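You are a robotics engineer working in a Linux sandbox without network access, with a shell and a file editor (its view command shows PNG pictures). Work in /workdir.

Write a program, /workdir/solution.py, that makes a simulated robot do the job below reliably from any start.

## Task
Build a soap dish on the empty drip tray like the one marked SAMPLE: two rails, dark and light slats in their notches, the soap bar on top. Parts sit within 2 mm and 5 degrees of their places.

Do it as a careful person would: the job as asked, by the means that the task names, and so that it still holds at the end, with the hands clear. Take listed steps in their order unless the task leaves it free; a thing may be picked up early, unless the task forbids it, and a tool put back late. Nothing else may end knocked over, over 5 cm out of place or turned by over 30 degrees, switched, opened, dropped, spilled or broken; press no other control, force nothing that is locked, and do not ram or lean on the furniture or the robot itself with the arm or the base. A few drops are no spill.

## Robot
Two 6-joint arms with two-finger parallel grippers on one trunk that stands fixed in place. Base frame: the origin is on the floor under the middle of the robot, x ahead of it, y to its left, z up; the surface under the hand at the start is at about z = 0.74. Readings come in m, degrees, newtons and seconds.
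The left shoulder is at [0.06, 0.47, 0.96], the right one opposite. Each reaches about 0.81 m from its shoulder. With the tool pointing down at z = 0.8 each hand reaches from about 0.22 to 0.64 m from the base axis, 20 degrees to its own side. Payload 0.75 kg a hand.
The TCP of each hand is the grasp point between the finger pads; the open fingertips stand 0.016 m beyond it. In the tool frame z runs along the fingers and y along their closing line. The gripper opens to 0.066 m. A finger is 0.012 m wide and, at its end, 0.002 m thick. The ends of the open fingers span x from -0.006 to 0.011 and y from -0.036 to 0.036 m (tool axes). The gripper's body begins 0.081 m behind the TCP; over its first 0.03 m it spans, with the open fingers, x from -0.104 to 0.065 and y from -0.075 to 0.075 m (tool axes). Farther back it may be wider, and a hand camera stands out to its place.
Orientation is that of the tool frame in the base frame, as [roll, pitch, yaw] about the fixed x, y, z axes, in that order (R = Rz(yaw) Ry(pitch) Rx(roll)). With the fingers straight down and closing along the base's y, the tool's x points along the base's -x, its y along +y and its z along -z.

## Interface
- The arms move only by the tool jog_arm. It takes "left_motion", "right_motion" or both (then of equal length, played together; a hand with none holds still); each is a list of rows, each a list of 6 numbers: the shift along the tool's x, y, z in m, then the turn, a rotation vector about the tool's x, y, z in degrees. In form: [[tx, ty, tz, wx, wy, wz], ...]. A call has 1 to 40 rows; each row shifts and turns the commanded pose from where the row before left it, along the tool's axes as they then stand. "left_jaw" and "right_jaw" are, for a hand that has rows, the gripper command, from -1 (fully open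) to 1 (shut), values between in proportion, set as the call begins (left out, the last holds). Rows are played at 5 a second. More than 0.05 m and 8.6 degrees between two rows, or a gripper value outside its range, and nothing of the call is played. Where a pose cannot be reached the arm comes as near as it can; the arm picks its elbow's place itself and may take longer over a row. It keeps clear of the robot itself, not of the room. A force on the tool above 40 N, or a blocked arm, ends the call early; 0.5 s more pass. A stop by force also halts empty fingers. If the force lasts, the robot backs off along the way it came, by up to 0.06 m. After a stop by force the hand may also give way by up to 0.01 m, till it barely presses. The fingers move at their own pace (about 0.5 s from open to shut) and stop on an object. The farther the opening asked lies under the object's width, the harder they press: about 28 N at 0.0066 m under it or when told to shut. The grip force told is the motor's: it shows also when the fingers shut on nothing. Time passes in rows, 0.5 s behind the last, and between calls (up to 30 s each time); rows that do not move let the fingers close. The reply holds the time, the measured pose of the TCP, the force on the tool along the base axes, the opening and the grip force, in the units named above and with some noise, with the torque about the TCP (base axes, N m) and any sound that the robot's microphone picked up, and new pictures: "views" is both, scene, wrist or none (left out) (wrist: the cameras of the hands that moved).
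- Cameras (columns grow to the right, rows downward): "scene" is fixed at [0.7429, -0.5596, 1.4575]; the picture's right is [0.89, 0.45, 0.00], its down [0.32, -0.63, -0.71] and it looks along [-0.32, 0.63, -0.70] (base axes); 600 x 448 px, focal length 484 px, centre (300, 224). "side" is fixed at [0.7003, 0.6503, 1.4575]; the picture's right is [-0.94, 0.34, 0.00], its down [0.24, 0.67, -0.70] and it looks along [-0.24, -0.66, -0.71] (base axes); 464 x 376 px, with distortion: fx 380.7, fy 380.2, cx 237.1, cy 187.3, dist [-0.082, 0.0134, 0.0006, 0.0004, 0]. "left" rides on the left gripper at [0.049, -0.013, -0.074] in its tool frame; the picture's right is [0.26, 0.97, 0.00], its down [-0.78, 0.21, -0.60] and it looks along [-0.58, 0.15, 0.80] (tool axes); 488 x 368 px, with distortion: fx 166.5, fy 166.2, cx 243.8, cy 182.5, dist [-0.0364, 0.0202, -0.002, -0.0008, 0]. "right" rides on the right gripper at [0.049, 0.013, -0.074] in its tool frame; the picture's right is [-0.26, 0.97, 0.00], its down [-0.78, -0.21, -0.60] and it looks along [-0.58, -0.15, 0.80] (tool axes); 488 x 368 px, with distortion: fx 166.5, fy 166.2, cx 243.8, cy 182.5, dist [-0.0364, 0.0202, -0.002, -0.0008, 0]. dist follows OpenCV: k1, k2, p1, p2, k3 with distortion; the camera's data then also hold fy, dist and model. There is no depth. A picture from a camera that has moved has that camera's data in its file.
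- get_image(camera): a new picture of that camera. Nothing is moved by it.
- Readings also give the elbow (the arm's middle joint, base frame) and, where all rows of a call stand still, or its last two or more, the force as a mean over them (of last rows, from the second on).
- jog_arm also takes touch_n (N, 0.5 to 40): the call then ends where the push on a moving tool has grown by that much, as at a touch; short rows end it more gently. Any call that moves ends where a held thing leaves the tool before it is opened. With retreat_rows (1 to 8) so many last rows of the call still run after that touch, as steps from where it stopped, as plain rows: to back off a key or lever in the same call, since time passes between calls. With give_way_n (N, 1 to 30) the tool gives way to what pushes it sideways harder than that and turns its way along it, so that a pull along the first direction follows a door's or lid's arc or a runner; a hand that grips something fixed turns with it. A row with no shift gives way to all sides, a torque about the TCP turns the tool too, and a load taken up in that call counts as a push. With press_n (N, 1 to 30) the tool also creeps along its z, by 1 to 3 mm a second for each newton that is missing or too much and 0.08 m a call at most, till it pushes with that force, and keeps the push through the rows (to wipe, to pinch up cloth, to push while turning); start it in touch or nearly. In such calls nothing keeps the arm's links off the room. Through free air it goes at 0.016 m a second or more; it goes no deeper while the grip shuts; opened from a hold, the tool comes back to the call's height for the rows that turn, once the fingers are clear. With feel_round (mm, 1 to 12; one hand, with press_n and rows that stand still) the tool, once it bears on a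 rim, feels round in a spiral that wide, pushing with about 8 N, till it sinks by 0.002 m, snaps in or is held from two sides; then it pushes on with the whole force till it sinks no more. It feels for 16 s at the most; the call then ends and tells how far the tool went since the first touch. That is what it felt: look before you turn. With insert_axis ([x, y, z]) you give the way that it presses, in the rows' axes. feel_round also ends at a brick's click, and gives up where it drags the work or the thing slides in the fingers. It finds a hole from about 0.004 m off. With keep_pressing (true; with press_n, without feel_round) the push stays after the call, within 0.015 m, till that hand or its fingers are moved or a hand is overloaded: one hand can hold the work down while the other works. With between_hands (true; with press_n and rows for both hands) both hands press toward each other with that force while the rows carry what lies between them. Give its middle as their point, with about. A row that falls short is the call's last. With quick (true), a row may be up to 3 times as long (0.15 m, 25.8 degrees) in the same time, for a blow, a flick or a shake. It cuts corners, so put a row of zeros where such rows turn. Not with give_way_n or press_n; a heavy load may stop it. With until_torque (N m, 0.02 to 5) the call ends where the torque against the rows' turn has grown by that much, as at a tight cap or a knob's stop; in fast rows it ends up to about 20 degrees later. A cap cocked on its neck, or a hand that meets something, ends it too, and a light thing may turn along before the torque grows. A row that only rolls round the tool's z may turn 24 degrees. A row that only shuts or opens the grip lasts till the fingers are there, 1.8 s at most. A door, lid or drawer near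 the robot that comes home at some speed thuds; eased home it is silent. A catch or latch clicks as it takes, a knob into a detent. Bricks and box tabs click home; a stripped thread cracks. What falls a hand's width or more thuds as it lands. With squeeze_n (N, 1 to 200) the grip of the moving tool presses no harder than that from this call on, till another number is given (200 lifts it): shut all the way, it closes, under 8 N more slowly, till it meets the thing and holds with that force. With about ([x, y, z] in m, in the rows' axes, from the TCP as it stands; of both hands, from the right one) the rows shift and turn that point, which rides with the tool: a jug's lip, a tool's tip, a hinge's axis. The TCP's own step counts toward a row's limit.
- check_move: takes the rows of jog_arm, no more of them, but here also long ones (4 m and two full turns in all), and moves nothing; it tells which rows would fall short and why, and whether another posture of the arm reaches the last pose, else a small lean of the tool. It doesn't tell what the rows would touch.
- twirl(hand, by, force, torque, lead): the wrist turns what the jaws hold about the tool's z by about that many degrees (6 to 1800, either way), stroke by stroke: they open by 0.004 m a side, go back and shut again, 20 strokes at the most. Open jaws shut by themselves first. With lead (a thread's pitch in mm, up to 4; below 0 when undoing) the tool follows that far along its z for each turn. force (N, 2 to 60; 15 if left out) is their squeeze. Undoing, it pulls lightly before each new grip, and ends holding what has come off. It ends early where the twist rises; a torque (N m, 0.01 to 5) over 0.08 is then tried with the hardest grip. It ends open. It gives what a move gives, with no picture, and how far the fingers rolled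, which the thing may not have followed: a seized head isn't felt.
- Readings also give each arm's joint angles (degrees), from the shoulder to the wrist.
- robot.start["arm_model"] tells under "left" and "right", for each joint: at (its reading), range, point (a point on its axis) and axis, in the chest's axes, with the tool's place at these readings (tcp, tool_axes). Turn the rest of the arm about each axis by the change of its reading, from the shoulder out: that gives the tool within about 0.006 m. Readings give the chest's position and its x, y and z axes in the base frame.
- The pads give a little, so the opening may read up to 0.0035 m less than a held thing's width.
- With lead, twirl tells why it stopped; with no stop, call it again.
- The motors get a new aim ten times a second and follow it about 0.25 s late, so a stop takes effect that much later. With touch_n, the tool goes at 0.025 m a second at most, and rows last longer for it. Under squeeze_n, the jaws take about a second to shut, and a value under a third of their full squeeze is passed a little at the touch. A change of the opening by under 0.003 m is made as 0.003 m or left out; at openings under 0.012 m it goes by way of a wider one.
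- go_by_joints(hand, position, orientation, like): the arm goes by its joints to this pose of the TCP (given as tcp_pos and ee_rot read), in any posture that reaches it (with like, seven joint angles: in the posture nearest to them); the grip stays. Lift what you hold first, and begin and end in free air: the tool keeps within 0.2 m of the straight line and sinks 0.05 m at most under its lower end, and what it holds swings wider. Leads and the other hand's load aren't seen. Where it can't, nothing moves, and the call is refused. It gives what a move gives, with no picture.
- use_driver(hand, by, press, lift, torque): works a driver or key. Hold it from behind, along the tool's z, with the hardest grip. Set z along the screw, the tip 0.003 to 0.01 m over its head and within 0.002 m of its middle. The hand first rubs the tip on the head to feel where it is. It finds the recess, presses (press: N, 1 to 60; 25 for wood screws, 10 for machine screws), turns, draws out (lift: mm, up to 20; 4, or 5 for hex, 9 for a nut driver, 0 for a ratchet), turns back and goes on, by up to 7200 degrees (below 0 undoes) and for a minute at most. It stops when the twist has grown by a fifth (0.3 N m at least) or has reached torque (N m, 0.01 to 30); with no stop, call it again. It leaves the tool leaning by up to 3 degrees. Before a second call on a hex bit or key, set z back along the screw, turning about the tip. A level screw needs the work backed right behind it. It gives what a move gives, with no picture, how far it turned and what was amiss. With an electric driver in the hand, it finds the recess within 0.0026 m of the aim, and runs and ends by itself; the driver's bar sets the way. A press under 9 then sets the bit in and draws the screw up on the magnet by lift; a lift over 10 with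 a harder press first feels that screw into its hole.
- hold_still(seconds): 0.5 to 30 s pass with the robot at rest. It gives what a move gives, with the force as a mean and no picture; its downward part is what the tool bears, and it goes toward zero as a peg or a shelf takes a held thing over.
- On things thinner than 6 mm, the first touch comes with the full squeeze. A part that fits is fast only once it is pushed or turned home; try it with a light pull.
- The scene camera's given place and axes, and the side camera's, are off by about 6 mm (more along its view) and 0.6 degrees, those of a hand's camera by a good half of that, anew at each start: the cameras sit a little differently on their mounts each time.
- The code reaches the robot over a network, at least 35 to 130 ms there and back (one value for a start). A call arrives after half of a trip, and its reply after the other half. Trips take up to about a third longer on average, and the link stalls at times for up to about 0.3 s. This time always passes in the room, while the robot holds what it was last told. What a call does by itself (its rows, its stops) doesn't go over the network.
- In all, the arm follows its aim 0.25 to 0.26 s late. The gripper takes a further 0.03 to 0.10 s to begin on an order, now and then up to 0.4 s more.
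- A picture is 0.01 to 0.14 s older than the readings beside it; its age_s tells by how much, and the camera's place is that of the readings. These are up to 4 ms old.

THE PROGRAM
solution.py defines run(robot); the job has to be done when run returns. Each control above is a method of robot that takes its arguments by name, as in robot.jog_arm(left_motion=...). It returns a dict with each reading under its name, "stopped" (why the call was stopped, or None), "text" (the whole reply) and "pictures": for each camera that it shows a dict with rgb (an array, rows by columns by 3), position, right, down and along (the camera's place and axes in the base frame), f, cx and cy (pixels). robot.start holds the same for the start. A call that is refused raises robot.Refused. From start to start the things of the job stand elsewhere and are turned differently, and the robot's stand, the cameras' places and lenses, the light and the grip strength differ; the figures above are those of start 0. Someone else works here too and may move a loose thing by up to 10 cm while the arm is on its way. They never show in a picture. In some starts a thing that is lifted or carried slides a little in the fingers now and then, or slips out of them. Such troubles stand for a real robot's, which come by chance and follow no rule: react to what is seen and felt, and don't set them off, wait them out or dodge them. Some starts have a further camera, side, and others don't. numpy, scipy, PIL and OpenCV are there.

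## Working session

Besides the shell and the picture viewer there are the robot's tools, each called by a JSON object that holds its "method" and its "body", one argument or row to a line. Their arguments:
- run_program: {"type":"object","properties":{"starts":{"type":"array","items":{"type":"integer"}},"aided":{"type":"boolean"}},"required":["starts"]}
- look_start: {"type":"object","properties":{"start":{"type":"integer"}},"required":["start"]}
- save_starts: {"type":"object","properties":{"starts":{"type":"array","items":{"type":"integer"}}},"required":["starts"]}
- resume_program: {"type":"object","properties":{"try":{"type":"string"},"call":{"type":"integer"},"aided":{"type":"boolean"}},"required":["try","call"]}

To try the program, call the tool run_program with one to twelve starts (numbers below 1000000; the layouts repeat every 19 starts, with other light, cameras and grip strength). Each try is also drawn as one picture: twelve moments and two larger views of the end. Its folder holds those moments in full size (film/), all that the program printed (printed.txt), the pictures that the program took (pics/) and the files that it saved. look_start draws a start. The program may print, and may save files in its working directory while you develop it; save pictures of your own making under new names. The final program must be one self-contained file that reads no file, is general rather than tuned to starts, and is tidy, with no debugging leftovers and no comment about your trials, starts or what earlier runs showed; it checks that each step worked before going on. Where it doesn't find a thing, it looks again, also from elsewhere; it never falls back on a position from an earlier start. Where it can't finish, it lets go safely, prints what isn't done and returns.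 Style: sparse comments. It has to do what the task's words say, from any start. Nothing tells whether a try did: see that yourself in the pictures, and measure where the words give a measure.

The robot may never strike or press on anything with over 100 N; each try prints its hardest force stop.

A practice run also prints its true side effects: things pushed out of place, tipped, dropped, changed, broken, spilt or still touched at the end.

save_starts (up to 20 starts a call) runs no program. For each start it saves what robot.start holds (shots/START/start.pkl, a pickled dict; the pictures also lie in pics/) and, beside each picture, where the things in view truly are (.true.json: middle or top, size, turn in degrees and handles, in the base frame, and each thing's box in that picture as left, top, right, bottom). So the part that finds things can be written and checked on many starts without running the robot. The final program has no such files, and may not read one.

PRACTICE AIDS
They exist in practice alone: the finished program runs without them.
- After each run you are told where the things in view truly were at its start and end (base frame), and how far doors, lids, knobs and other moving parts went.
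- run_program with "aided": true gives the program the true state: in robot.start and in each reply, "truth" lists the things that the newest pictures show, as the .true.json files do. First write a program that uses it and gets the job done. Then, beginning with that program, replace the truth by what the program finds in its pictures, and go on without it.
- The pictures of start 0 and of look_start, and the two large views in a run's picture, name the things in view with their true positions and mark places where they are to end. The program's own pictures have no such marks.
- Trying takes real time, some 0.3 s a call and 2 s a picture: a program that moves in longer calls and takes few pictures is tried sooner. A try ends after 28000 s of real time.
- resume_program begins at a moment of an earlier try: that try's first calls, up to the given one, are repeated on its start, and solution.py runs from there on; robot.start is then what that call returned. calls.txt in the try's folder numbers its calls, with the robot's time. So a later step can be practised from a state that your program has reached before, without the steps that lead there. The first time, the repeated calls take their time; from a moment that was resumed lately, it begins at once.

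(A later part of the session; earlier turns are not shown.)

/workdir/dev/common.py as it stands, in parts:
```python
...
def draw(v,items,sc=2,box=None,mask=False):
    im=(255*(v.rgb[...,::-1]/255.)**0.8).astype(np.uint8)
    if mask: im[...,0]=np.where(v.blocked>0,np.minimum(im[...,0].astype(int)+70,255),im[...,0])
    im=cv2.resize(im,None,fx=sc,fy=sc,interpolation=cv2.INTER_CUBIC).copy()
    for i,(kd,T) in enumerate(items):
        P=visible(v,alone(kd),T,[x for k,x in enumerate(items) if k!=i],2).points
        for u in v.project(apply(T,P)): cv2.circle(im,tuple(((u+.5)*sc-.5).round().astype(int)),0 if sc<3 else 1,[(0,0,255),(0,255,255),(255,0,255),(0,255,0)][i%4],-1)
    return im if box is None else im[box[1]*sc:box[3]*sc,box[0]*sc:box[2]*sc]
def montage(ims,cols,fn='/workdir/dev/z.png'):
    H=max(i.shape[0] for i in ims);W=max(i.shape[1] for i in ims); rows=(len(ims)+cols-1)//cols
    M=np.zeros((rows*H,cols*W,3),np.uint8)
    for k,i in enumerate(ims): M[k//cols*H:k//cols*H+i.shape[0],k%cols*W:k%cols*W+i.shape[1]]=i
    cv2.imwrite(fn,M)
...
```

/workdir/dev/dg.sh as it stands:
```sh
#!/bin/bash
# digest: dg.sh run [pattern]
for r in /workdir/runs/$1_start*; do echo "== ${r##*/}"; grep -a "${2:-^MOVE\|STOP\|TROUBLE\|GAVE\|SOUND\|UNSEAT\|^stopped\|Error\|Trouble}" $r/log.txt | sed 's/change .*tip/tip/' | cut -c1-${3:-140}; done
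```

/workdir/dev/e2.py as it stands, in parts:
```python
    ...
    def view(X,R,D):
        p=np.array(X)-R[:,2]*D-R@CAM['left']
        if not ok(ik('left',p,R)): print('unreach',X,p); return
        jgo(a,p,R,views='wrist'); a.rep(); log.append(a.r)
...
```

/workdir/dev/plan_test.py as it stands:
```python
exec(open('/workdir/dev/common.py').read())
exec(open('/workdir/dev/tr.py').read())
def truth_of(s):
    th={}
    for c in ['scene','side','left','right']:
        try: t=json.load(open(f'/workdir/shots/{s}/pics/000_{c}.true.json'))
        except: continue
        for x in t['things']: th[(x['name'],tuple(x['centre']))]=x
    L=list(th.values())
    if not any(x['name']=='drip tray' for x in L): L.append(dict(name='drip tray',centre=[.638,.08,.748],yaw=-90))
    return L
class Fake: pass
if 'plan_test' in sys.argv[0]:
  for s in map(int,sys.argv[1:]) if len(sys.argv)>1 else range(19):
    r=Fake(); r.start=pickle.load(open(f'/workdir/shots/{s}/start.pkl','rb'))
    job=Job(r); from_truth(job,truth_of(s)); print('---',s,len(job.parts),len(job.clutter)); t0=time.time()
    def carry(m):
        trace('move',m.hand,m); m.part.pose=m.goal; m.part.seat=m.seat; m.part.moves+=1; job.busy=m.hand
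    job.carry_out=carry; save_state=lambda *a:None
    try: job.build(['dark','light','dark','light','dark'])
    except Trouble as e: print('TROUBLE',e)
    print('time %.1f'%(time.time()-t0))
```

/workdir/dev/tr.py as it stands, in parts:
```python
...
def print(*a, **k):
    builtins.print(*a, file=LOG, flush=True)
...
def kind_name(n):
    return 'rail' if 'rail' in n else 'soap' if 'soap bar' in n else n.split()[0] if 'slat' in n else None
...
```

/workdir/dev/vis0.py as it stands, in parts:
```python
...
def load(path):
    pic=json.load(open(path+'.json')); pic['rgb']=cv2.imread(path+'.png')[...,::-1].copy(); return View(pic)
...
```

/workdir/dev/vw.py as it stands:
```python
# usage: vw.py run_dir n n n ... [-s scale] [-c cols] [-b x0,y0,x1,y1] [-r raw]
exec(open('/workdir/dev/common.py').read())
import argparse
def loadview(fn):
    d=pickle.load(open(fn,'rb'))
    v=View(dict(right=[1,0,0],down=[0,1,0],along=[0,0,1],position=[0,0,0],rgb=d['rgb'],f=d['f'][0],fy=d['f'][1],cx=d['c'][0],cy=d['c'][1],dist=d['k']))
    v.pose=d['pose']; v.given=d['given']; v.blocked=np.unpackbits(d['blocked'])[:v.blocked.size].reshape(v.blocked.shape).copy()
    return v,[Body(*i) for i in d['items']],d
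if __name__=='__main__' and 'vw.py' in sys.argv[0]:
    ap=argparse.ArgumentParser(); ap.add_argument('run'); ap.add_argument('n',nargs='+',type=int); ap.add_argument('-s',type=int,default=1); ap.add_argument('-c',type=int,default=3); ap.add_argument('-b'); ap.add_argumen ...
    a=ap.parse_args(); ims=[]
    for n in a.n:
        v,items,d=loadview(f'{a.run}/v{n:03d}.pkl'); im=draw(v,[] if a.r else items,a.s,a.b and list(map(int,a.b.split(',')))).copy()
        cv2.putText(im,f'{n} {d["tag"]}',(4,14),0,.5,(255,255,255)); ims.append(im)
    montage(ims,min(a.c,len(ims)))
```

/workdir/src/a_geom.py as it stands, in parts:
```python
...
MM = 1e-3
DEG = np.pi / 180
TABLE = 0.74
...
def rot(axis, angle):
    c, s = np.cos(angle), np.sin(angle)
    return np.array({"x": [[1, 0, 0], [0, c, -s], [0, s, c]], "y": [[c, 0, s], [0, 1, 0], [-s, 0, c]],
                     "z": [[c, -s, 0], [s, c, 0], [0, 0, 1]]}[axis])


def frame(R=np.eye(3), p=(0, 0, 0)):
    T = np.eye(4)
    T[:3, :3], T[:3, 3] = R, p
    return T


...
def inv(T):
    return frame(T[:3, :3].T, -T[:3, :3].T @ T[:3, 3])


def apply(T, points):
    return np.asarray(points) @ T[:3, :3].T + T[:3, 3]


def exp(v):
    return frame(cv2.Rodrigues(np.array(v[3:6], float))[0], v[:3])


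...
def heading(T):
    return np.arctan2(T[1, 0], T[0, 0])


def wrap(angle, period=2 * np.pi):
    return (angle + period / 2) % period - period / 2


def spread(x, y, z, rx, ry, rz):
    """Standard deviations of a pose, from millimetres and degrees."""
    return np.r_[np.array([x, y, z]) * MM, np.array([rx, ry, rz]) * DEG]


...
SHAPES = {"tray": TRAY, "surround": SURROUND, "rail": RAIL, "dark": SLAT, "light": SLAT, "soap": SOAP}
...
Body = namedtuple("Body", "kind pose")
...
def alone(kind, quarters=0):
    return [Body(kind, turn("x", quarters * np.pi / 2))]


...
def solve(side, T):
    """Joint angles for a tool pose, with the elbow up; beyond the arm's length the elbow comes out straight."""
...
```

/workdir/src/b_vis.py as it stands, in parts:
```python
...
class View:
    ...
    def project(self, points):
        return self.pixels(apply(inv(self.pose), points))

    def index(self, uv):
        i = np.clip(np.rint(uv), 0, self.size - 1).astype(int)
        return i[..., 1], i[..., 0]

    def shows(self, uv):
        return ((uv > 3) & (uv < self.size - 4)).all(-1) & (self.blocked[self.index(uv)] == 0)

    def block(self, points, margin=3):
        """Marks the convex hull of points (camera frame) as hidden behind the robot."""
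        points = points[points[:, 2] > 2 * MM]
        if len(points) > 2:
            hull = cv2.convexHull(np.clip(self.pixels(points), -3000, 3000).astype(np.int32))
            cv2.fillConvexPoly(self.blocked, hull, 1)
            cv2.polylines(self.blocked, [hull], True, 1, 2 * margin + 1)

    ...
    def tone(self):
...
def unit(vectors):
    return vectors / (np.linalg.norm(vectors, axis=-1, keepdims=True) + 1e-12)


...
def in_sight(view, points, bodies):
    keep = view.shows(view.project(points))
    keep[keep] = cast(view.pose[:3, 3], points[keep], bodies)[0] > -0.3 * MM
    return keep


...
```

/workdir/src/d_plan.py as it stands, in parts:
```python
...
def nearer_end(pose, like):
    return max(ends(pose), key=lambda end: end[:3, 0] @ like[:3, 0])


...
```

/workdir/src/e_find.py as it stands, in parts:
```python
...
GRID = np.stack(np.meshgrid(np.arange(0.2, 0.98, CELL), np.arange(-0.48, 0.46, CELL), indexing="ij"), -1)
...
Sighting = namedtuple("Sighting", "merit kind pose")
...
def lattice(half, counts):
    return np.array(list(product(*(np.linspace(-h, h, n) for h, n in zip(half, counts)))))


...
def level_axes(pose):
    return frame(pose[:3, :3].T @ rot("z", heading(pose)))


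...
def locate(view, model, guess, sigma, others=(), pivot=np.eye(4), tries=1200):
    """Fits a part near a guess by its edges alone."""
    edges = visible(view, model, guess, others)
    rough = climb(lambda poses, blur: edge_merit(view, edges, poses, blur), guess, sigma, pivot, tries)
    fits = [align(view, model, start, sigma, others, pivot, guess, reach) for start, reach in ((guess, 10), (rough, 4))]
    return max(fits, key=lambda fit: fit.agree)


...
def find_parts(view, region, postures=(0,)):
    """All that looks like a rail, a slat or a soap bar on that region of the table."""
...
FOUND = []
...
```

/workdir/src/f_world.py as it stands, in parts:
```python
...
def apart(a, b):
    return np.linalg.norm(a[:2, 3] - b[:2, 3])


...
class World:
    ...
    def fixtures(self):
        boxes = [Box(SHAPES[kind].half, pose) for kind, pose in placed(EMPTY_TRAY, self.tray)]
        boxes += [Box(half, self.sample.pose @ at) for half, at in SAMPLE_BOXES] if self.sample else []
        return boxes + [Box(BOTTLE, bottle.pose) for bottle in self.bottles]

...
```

```bash
cd /workdir && dev/dg.sh 024 'STOP\|TROUBLE\|SOUND\|UNSEAT\|loosened\|seat soap' 130 | awk '!s[$0]++'; grep -a -m4 -A1 WORLD runs/024_start11/log.txt | cut -c1-330; tail -42 runs/024_start9/log.txt | grep -v '^  tray\|File\|^    ' | cut -c1-150 | head -30
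```

```text
== 024_start0
UNSEATED dark
  loosened 56.2 [13.5  1.2 53.7] F [ 17.3 -10.2  -5.2]
  seat soap agree 0.81 [ 0.2  0.5 -0.  -0.   0.  -0.6] v119 TRUE [ 0.  1. 40.] -90.0 tilt 0 d [ 0.5 -1.2 -0. ] -0.6
== 024_start11
TROUBLE a rail part cannot be found
== 024_start12
  loosened 56.3 [-24.9  -0.6  53.8] F [-17.4  -8.2   1.7]
  seat soap agree 0.77 [ 0.1 -0.2 -0.  -0.   0.   0.2] v118 TRUE [ 0.  0. 40.] 90.0 tilt 0 d [ 0.2  0.1 -0. ] 0.2
== 024_start5
UNSEATED light
  loosened 56.6 [26.2  2.3 57.4] F [ 3.4 -1.9 -4.2]
  seat soap agree 0.86 [-0.1  0.5 -0.  -0.  -0.  -0.4] v113 TRUE [ 1.  0. 40.] -90.0 tilt 0 d [-0.5  0.1 -0. ] -0.4
== 024_start8
TROUBLE the dark part has slid in the fingers
  loosened 56.3 [24.2  1.3 54.4] F [-14.7   9.6   4.8]
  seat soap agree 0.78 [ 0.   0.1  0.  -0.   0.   0.1] v110 TRUE [ 0.  0. 40.] 90.0 tilt 0 d [ 0.1 -0.   0. ] 0.1
== 024_start9
UNSEATED rail
TROUBLE the fingers missed the rail part
TROUBLE no rail part can be reached
WORLD t 0 tray [590.3  82.2] 89.8 sample ('2.45', array([176.6,  11.8])) [-0.73, -0.42, -0.84, -0.25, 0.03] bottles [[-138.0, -340.0], [-48.0, -322.0], [48.0, -343.0]]
    
--
WORLD t 103 tray [590.3  82.2] 89.8 sample ('2.45', array([176.6,  11.8])) [-0.73, -0.42, -0.84, -0.25, 0.03] bottles [[-138.0, -340.0], [-48.0, -322.0], [48.0, -343.0]]
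    light 1.46 [ 28 183] 173 | soap 1.49 [138 145] 179 | light 1.40 [-124  -83] 90 | dark 1.65 [-71 123] 18 | dark 1.62 [-237  161] 17 | dark 1.48 [-246   82] 91 | rail 1.06 [-230 -213] -3
WORLD t 293 tray [590.3  82.2] 89.8 sample ('2.45', array([176.6,  11.8])) [-0.73, -0.42, -0.84, -0.25, 0.03] bottles [[-138.0, -340.0], [-48.0, -322.0], [48.0, -343.0]]
    light 1.46 [ 28 183] 173 | light 1.41 [-123  -83] 90 | dark 1.62 [-237  161] 17 | dark 1.63 [-245   82] 91 | dark 1.67 [-71 121] 17 | soap 1.58 [138 143] 0
--
WORLD t 575 tray [590.3  82.2] 89.8 sample ('2.45', array([176.6,  11.8])) [-0.73, -0.42, -0.84, -0.25, 0.03] bottles [[-138.0, -340.0], [-48.0, -322.0], [48.0, -343.0]]
    light 1.46 [ 28 183] 173 | dark 1.63 [-245   82] 91 | soap 1.58 [138 143] 0 | light 1.42 [-124  -83] 90 | dark 1.67 [-71 121] 17 | dark 1.63 [-236  161] 16 | light/1 0.94 [-329  283] 90 | rail/2 1.10 [  33 -178] 161
  step [-1.5  0.9  4.4] F [ 19.8 -10.   -6.2] 
  step [-0.8  1.6  3. ] F [-13.9   7.    4.3] 
  step [0.  2.2 2.5] F [-8.9  3.5  4.6] 
  seat rail agree 0.34 [-0.   0.2 -0.3 -0.2 -0.1  0. ] v038 TRUE [24.  0. 12.] -90.0 tilt 53 d [ 3.2  0.  -2.3] 0.0
  seat rail agree 0.88 [-0.1 -3.   1.4 48.4 -0.2  0.2] v039 TRUE [24.  0. 12.] -90.0 tilt 53 d [-0.   0.1 -0.6] 0.1
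UNSEATED rail
MOVE 107 t279 rail [24  0] l c23.2 a-52 l24 p-20 STAGE
  held rail agree 0.99 change [ 0.4 -0.3  0.2  1.7  0.1 -0.2] tip [-51.6  33.2  27.5] lean 28.0 v041 TRUE [24.  0. 12.] -90.0 tilt 53 d [-0.4 -0.3 -0.
  held rail agree 0.99 change [-0.2  0.1  0.1  0.3 -0.1  0.1] tip [-52.   13.1  11.8] lean 27.4 v043 TRUE [24.  0. 12.] -90.0 tilt 53 d [-0.4 -0.1 -0.
  down miss [10.1 -1.6 10. ] F [-15.7   7.1   2.7] gap 20.1
  shut miss [11.9 -3.9 15. ] F [-14.3   6.9   5.7] gap 0.0
TROUBLE the fingers missed the rail part
WORLD t 606 tray [635.7  74.5] 90.0 sample ('2.62', array([208.2,  73.1])) [-0.62, 0.0, -0.84, 0.1, -0.66] bottles [[-142.0, -326.0], [-55.0, -302.0],
TROUBLE no rail part can be reached
TROUBLE no rail part can be reached
TROUBLE no rail part can be reached
TROUBLE no rail part can be reached
TROUBLE no rail part can be reached
TROUBLE no rail part can be reached
TROUBLE no rail part can be reached
TROUBLE no rail part can be reached
GAVE UP Traceback (most recent call last):
<run_path>.Trouble: no rail part can be reached
```

```bash
cd /workdir && ls runs/024_start11/pics | head -8; grep -a -m12 'mount\|tray ' runs/024_start11/log.txt | cut -c1-170; python dev/vw.py runs/024_start11 4 11 12 14 -c 2 -r; python - <<'E'
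import cv2,numpy as np
a=cv2.imread('/workdir/dev/z.png'); s=cv2.imread('/workdir/shots/11/pics/000_scene.png'); H=a.shape[0]
o=np.zeros((H,600,3),np.uint8); o[:448]=s; cv2.imwrite('/workdir/dev/z.png',np.hstack([a,o]))
E
```

```text
000_left.json
000_left.png
000_right.json
000_right.png
000_scene.json
000_scene.png
000_side.json
000_side.png
WORLD t 0 tray [590.3  82.2] 89.8 sample ('2.45', array([176.6,  11.8])) [-0.73, -0.42, -0.84, -0.25, 0.03] bottles [[-138.0, -340.0], [-48.0, -322.0], [48.0, -343.0]]
mount left 1.0 0.0661 [ 43.6 -12.1 -68.6]
  tray left agree 0.92 inn [-2.8  0.8  2.7 -0.5  0.8  0.1] err [-0.1  0.   0.  -0.7  0.6  0.3] [ 2.4 -1.3  0.1] 0.07 v001
  tray left agree 0.85 inn [-0.4  1.5  3.2  1.2  0.1 -0.3] err [ 0.2  0.2  0.1 -1.1 -0.3  0.8] [ 2.6  2.6 -0.5] -0.17 v002
  tray left agree 0.95 inn [ 0.7  0.1 -3.1 -0.1  0.5 -0.4] err [ 0.2  0.1  0.  -1.3  0.   0.9] [1.8 0.4 0.3] -0.14 v003
mount right 0.9830508474576273 0.0661 [ 47.8  11.9 -78.3]
  tray right agree 0.80 inn [-6.   2.8 -7.5  1.5  0.9  0.3] err [ 0.  -0.2 -0.1 -0.2 -1.4  0.1] [-4.2  1.4  0.5] 0.04 v008
  tray right agree 0.85 inn [-0.3  0.6  0.  -0.  -0.1 -0.1] err [ 0.1 -0.2 -0.1 -0.4 -1.4  0.2] [-3.1  1.1  0.5] 0.08 v009
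  tray right agree 0.76 inn [-0.6 -0.5  1.3  0.  -0.2  0.4] err [ 0.  -0.1 -0.2 -0.3 -1.4  0.2] [-4.9  3.5  0. ] -0.01 v010
WORLD t 103 tray [590.3  82.2] 89.8 sample ('2.45', array([176.6,  11.8])) [-0.73, -0.42, -0.84, -0.25, 0.03] bottles [[-138.0, -340.0], [-48.0, -322.0], [48.0, -343.0]]
WORLD t 293 tray [590.3  82.2] 89.8 sample ('2.45', array([176.6,  11.8])) [-0.73, -0.42, -0.84, -0.25, 0.03] bottles [[-138.0, -340.0], [-48.0, -322.0], [48.0, -343.0]]
WORLD t 575 tray [590.3  82.2] 89.8 sample ('2.45', array([176.6,  11.8])) [-0.73, -0.42, -0.84, -0.25, 0.03] bottles [[-138.0, -340.0], [-48.0, -322.0], [48.0, -343.0]]
```

View /workdir/dev/z.png

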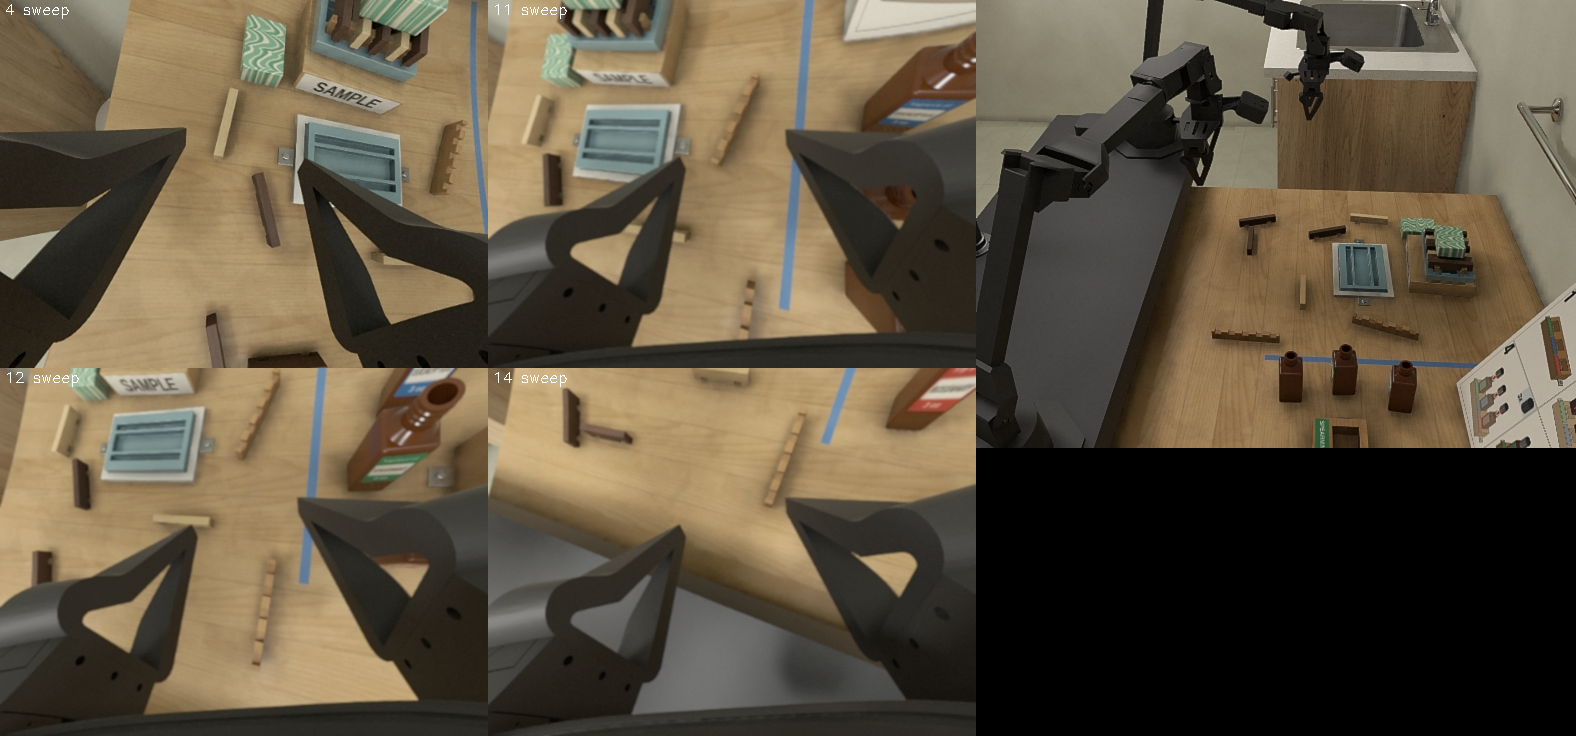

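```bash
cd /workdir && cat > dev/t30.py <<'E'
# features of true and false sightings over sweep views; usage: t30.py part_of_2
exec(open('/workdir/dev/vw.py').read().split("if __name__")[0])
exec(open('/workdir/dev/tr.py').read())
cv2.setNumThreads(1)
def truth_parts(d):
    T=d['truth'] or []; s=int(d['fn'].split('start')[1].split('/')[0])
    tr=TRAYS[s%19]; c=d['tray']@inv(nearer_end(tr,d['tray']))
    return [(kind_name(t['name']),c@frame(rot('z',t.get('yaw',0)*DEG),t['centre']),t.get('tilt',0)) for t in T if kind_name(t['name'])]
exec(open('/workdir/dev/plan_test.py').read().split("if 'plan_test'")[0].split("tr.py').read())")[1])
TRAYS=[frame(rot('z',-90*DEG),[x for x in truth_of(s) if x['name']=='drip tray'][0]['centre']) for s in range(19)]
def sweeps(pats,limit=16):
    for run in sorted(sum((glob.glob('runs/'+p) for p in pats),[])):
        for fn in sorted(glob.glob(run+'/v*.pkl'))[:limit]:
            v,_,d=loadview(fn); d['fn']=fn
            if d['tag']=='sweep' and d['truth']: yield v,d
def prepare(v,d):
    w=World([]); w.tray=d['tray']; w.sample=d['sample'] and Sighting(*d['sample']); w.bottles=[Sighting(*b) for b in d['bottles']]
    for half,pose in w.fixtures(): v.block(apply(inv(v.pose)@pose,lattice(half,(2,2,2))),1)
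    return (np.linalg.norm(GRID-v.pose[:2,3],axis=2)<0.33)&(GRID[...,0]>0.22)
if 't30' in sys.argv[0]:
  R=[]
  for n,(v,d) in enumerate(sweeps(['024_*','023_start[2367]','022_start1*','022_start4'])):
    if n%2!=int(sys.argv[1]): continue
    region=prepare(v,d); FOUND.clear(); find_parts(v,region); T=truth_parts(d)
    for f in FOUND:
        near=[t for t in T if apart(t[1],f[2])<.012 and abs(wrap(heading(t[1])-heading(f[2]),np.pi))<.15 and t[0]==f[1]]
        over=[t for t in T if apart(t[1],f[2])<.045]
        R.append((d['fn'],f[1],'true' if near else 'over' if over else 'false',f[0],*f[3:],near and (tuple((near[0][1][:2,3]*100).round()),)))
  pickle.dump(R,open('/tmp/r%s.pkl'%sys.argv[1],'wb'))
E
(OMP_NUM_THREADS=1 python dev/t30.py 0 & OMP_NUM_THREADS=1 python dev/t30.py 1; wait)
cat > dev/t31.py <<'E'
import pickle,numpy as np
np.set_printoptions(precision=2,suppress=True,linewidth=170)
R=pickle.load(open('/tmp/r0.pkl','rb'))+pickle.load(open('/tmp/r1.pkl','rb'))
for k in ('rail','dark','light','soap'):
    best={}
    for r in R:
        if r[1]==k and r[2]=='true':
            key=(r[0].split('/')[1],r[-1]); best[key]=max(best.get(key,(-9,)),r[3:-1])
    print(k,'true best',len(best),[(key[0][4:],np.round(v,2).tolist()) for key,v in sorted(best.items(),key=lambda x:x[1])[:3]])
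    for c in ('over','false'): print('  ',c,[(r[0][9:-4],np.round(r[3:-1],2).tolist()) for r in sorted((r for r in R if r[1]==k and r[2]==c),key=lambda r:-r[3])[:3]])
for r in R:
    if '024_start11' in r[0] and r[1]=='rail' and r[2]!='false' and r[3]>.3: print(r[0][-8:],r[2],np.array(r[3:-1]),r[-1])
E
python dev/t31.py
```

```text
rail true best 26 [('start11', [0.4, 0.51, 0.76, 2.58]), ('start11', [1.06, 0.73, 0.47, 0.37]), ('start10', [1.1, 0.85, 0.36, 0.61])]
   over [('start3/v006', [1.19, 0.77, 0.6, 0.25]), ('start4/v012', [1.1, 0.78, 0.47, 0.58]), ('start5/v011', [1.03, 0.64, 0.55, 0.31])]
   false [('start5/v005', [0.81, 0.64, 0.25, 1.19]), ('start4/v005', [0.81, 0.59, 0.31, 1.25]), ('start12/v005', [0.81, 0.64, 0.29, 1.37])]
dark true best 39 [('start11', [1.48, 1.0, 0.69, 0.82]), ('start3', [1.5, 0.87, 0.9, 0.9]), ('start4', [1.52, 0.98, 0.77, 0.67])]
   over [('start12/v005', [1.32, 0.93, 0.56, 1.05]), ('start9/v014', [1.26, 0.79, 0.67, 0.7]), ('start9/v014', [1.23, 0.76, 0.67, 0.69])]
   false [('start6/v012', [0.75, 0.44, 0.67, 1.62]), ('start6/v005', [0.56, 0.58, 0.68, 2.29]), ('start3/v006', [0.51, 0.51, 0.56, 2.09])]
light true best 26 [('start4', [1.25, 0.96, 0.41, 0.43]), ('start2', [1.26, 0.95, 0.45, 0.27]), ('start3', [1.27, 0.87, 0.57, 0.36])]
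   over [('start3/v005', [0.97, 0.74, 0.33, 0.69]), ('start1/v014', [0.84, 0.54, 0.43, 1.07]), ('start11/v016', [0.77, 0.54, 0.33, 0.52])]
   false [('start2/v014', [0.84, 0.52, 0.46, 1.09]), ('start5/v014', [0.83, 0.55, 0.41, 1.17]), ('start4/v012', [0.83, 0.71, 0.2, 1.34])]
soap true best 13 [('start10', [1.23, 0.69, 0.77, 0.43]), ('start3', [1.37, 0.72, 0.92, 0.5]), ('start5', [1.45, 0.86, 0.85, 0.48])]
   over [('start12/v007', [0.83, 0.44, 0.55, 0.38]), ('start1/v005', [0.81, 0.32, 0.71, 0.26]), ('start8/v006', [0.79, 0.39, 0.58, 0.4])]
   false [('start7/v004', [0.31, 0.2, 0.31, 1.52]), ('start12/v005', [0.26, 0.23, 0.26, 1.59]), ('start9/v004', [0.26, 0.2, 0.19, 1.45])]
v004.pkl over [0.54 0.56 0.42 1.92] []
v011.pkl true [0.34 0.43 0.77 2.56] ((np.float64(62.0), np.float64(-9.0)),)
v011.pkl over [0.62 0.38 0.35 1.19] []
v013.pkl true [0.44 0.42 0.56 2.04] ((np.float64(36.0), np.float64(-13.0)),)
v013.pkl true [0.52 0.46 0.57 1.98] ((np.float64(36.0), np.float64(-13.0)),)
v015.pkl true [0.4  0.51 0.76 2.58] ((np.float64(62.0), np.float64(-9.0)),)
v015.pkl true [0.39 0.51 0.76 2.61] ((np.float64(62.0), np.float64(-9.0)),)
v015.pkl true [0.63 0.36 0.39 0.14] ((np.float64(36.0), np.float64(-13.0)),)
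v015.pkl over [0.3  0.14 0.26 1.34] []
v007.pkl over [0.59 0.54 0.23 1.52] []
v007.pkl over [0.58 0.53 0.23 1.52] []
v007.pkl over [0.57 0.55 0.23 1.59] []
v007.pkl over [0.61 0.55 0.23 1.51] []
v007.pkl over [0.58 0.58 0.24 1.62] []
v007.pkl over [0.6  0.55 0.23 1.52] []
v007.pkl over [0.65 0.6  0.23 1.52] []
v007.pkl over [0.65 0.6  0.23 1.52] []
v012.pkl true [0.83 0.65 0.26 0.45] ((np.float64(36.0), np.float64(-13.0)),)
v012.pkl true [0.87 0.69 0.26 0.45] ((np.float64(36.0), np.float64(-13.0)),)
v014.pkl over [0.56 0.24 0.5  1.36] []
v014.pkl over [0.36 0.36 0.58 2.11] []
v014.pkl true [1.06 0.73 0.47 0.37] ((np.float64(36.0), np.float64(-13.0)),)
v016.pkl true [0.87 0.71 0.24 0.49] ((np.float64(36.0), np.float64(-13.0)),)
v016.pkl true [1.01 0.88 0.19 0.42] ((np.float64(36.0), np.float64(-13.0)),)
```

```bash
cd /workdir && cat > dev/t32.py <<'E'
exec(open('/workdir/dev/t30.py').read().split("if 't30'")[0])
ims=[]
for n in (11,12,13,14,4,7):
    fn='runs/024_start11/v%03d.pkl'%n; v,_,d=loadview(fn); d['fn']=fn; region=prepare(v,d); FOUND.clear(); find_parts(v,region)
    for k,P,_ in truth_parts(d):
        if k!='rail': continue
        C=[f for f in FOUND if f[1]=='rail' and apart(f[2],P)<.04]; f=max(C,key=lambda f:f[0]) if C else None
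        u=v.project(P[:3,3]).astype(int)
        if not v.shows(u): continue
        box=[max(u[0]-45,0),max(u[1]-65,0),u[0]+45,u[1]+65]
        a=draw(v,[],3,box); b=draw(v,[Body('rail',f[2])] if f else [],3,box); w=cv2.resize((v.wooden*255).astype(np.uint8),None,fx=3,fy=3)[box[1]*3:box[3]*3,box[0]*3:box[2]*3]
        ims.append(np.hstack([a,b])); print(n,f and np.round([f[0],*f[3:]],2),f and (f[2]-P)[:2,3]/MM,'height %.0f dist %.0f'%((v.pose[2,3]-TABLE)/MM,np.linalg.norm(v.pose[:3,3]-P[:3,3])/MM))
montage(ims[:6],3)
E
python dev/t32.py
```

```text
11 [0.6 0.4 0.3 1.2] [12.7 -1.7] height 217 dist 262
11 [0.3 0.4 0.8 2.6] [-6.9 -7.7] height 217 dist 235
12 [0.9 0.7 0.3 0.5] [2.6 0.1] height 219 dist 215
12 [0.1 0.3 0.8 3. ] [-13.5  -3.8] height 219 dist 303
13 [0.5 0.5 0.6 2. ] [  2.6 -10.1] height 235 dist 228
14 [1.1 0.7 0.5 0.4] [-0.8 -2.1] height 237 dist 261
4 None None height 206 dist 424
7 None None height 241 dist 469
```

View /workdir/dev/z.png

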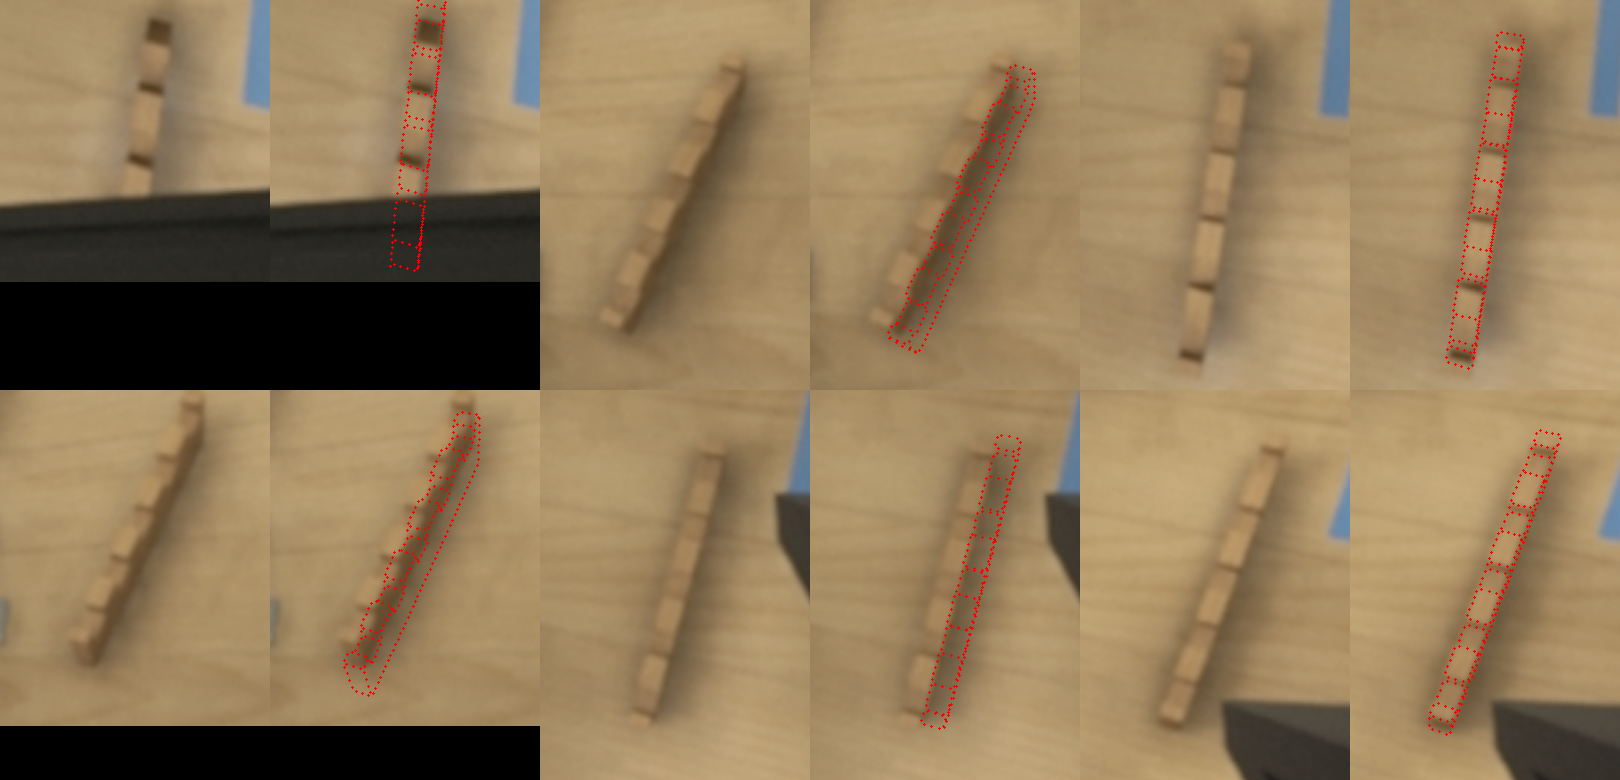

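```bash
cd /workdir && cat > dev/t33.py <<'E'
exec(open('/workdir/dev/t30.py').read().split("if 't30'")[0])
def shading(view,kind,pose,others=(),blur=1.5):
    shape=SHAPES[kind]; level=pose@level_axes(pose); half=abs(level[:3,:3].T@pose[:3,:3])@shape.half
    rim=half[:2]+15*MM; ground=lattice(rim,(2*rim/(3.5*MM)).astype(int)+1); gap=np.linalg.norm(np.maximum(abs(ground)-half[:2],0),axis=1)
    ground=np.c_[ground,np.full(len(ground),-half[2])][gap>0]; shade=np.exp(-gap[gap>0]/(8*MM)); side=np.clip(ground[:,1]/half[1],-1,1)
    N=np.vstack([shape.outward@pose[:3,:3].T@level[:3,:3],np.tile([0,0,1],(len(ground),1))]); P=np.vstack([apply(pose,shape.skin),apply(level,ground)])
    n=len(shape.skin); X=np.zeros((len(P),6)); X[:,0]=1; X[:n,1]=1; X[:,2]=abs(N[:,0]); X[:,3]=abs(N[:,1]); X[n:,4]=shade; X[n:,5]=shade*side
    w=((N@level[:3,:3].T)*unit(view.pose[:3,3]-P)).sum(1); keep=w>0.05; keep[keep]=in_sight(view,P[keep],[Body(kind,pose),*others])
    P,X,w=P[keep],X[keep],w[keep]; uv=view.project(P); K=np.exp(-.5*((uv[:,None]-uv)**2).sum(2)/blur**2)*w
    return apply(inv(pose),P),K@X/K.sum(1,keepdims=True),w
if 't33' in sys.argv[0]:
  B={}
  for v,d in sweeps(['024_*','023_start[2367]','022_start1*','022_start4','018_*']):
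    prepare(v,d)
    for k,P,tilt in truth_parts(d):
        if apart(P,v.pose)>.22 or v.shows(v.project(apply(P,SHAPES[k].skin))).mean()<.95: continue
        f=locate(v,alone(k),P,spread(4,4,.02,.02,.02,1.5),tries=300)
        if f.agree<.72: continue
        pts,X,w=shading(v,k,f.pose); o=v.tone[v.index(v.project(apply(f.pose,pts)))]
        A=X.T*w@X; b=np.linalg.solve(A+1e-3*np.eye(6),X.T*w@o); r=o-X@b
        b[np.diag(A)/w.sum()<.008]=np.nan
        B.setdefault(k,[]).append(np.vstack([b,np.sqrt(w@r**2/w.sum()),np.sqrt(w@o**2/w.sum())]))
  np.set_printoptions(precision=3,suppress=True)
  for k,b in B.items():
    b=np.array(b); print(k,len(b))
    for i,nm in enumerate('const own end flank shade shadeLR resid rms'.split()): print('  ',nm,np.nanmean(b[:,i],0),np.nanstd(b[:,i],0))
E
OMP_NUM_THREADS=1 python dev/t33.py
```

```text
dark 101
   const [ 0.005  0.007 -0.003] [0.055 0.013 0.016]
   own [-0.583  0.044 -0.142] [0.08  0.02  0.025]
   end [-0.653  0.058  0.153] [0.189 0.032 0.072]
   flank [-0.551  0.038  0.082] [0.183 0.027 0.053]
   shade [-0.413 -0.017 -0.022] [0.207 0.033 0.04 ]
   shadeLR [0.012 0.002 0.005] [0.16  0.019 0.032]
   resid [0.091 0.016 0.025] [0.026 0.012 0.014]
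   rms [0.469 0.039 0.069] [0.1   0.016 0.013]
light 70
   const [ 0.034  0.004 -0.002] [0.039 0.006 0.01 ]
   own [ 0.28  -0.075 -0.068] [0.072 0.016 0.03 ]
   end [-0.595  0.07   0.072] [0.152 0.02  0.024]
   flank [-0.511  0.057  0.071] [0.138 0.017 0.04 ]
   shade [-0.507  0.006  0.002] [0.117 0.011 0.024]
   shadeLR [0.013 0.005 0.011] [0.138 0.014 0.026]
   resid [0.075 0.012 0.02 ] [0.018 0.014 0.02 ]
   rms [0.22  0.033 0.039] [0.041 0.012 0.021]
rail 75
   const [ 0.007  0.002 -0.001] [0.03  0.008 0.011]
   own [-0.058  0.05   0.026] [0.054 0.011 0.017]
   end [-0.571  0.057  0.084] [0.241 0.028 0.067]
   flank [-0.535  0.061  0.09 ] [0.18  0.027 0.061]
   shade [-0.443 -0.005 -0.036] [0.138 0.061 0.086]
   shadeLR [0.015 0.012 0.016] [0.207 0.058 0.083]
   resid [0.086 0.016 0.025] [0.016 0.019 0.025]
   rms [0.271 0.044 0.043] [0.059 0.02  0.028]
soap 32
   const [-0.008 -0.004 -0.005] [0.056 0.016 0.013]
   own [ 0.261 -0.369 -0.173] [0.082 0.02  0.015]
   end [-0.33   0.074  0.054] [0.175 0.022 0.037]
   flank [-0.381  0.07   0.056] [0.096 0.027 0.019]
   shade [-0.431 -0.01  -0.012] [0.192 0.058 0.026]
   shadeLR [ 0.03  -0.021 -0.006] [0.148 0.032 0.032]
   resid [0.116 0.059 0.026] [0.015 0.006 0.007]
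   rms [0.24  0.271 0.128] [0.037 0.009 0.01 ]
```

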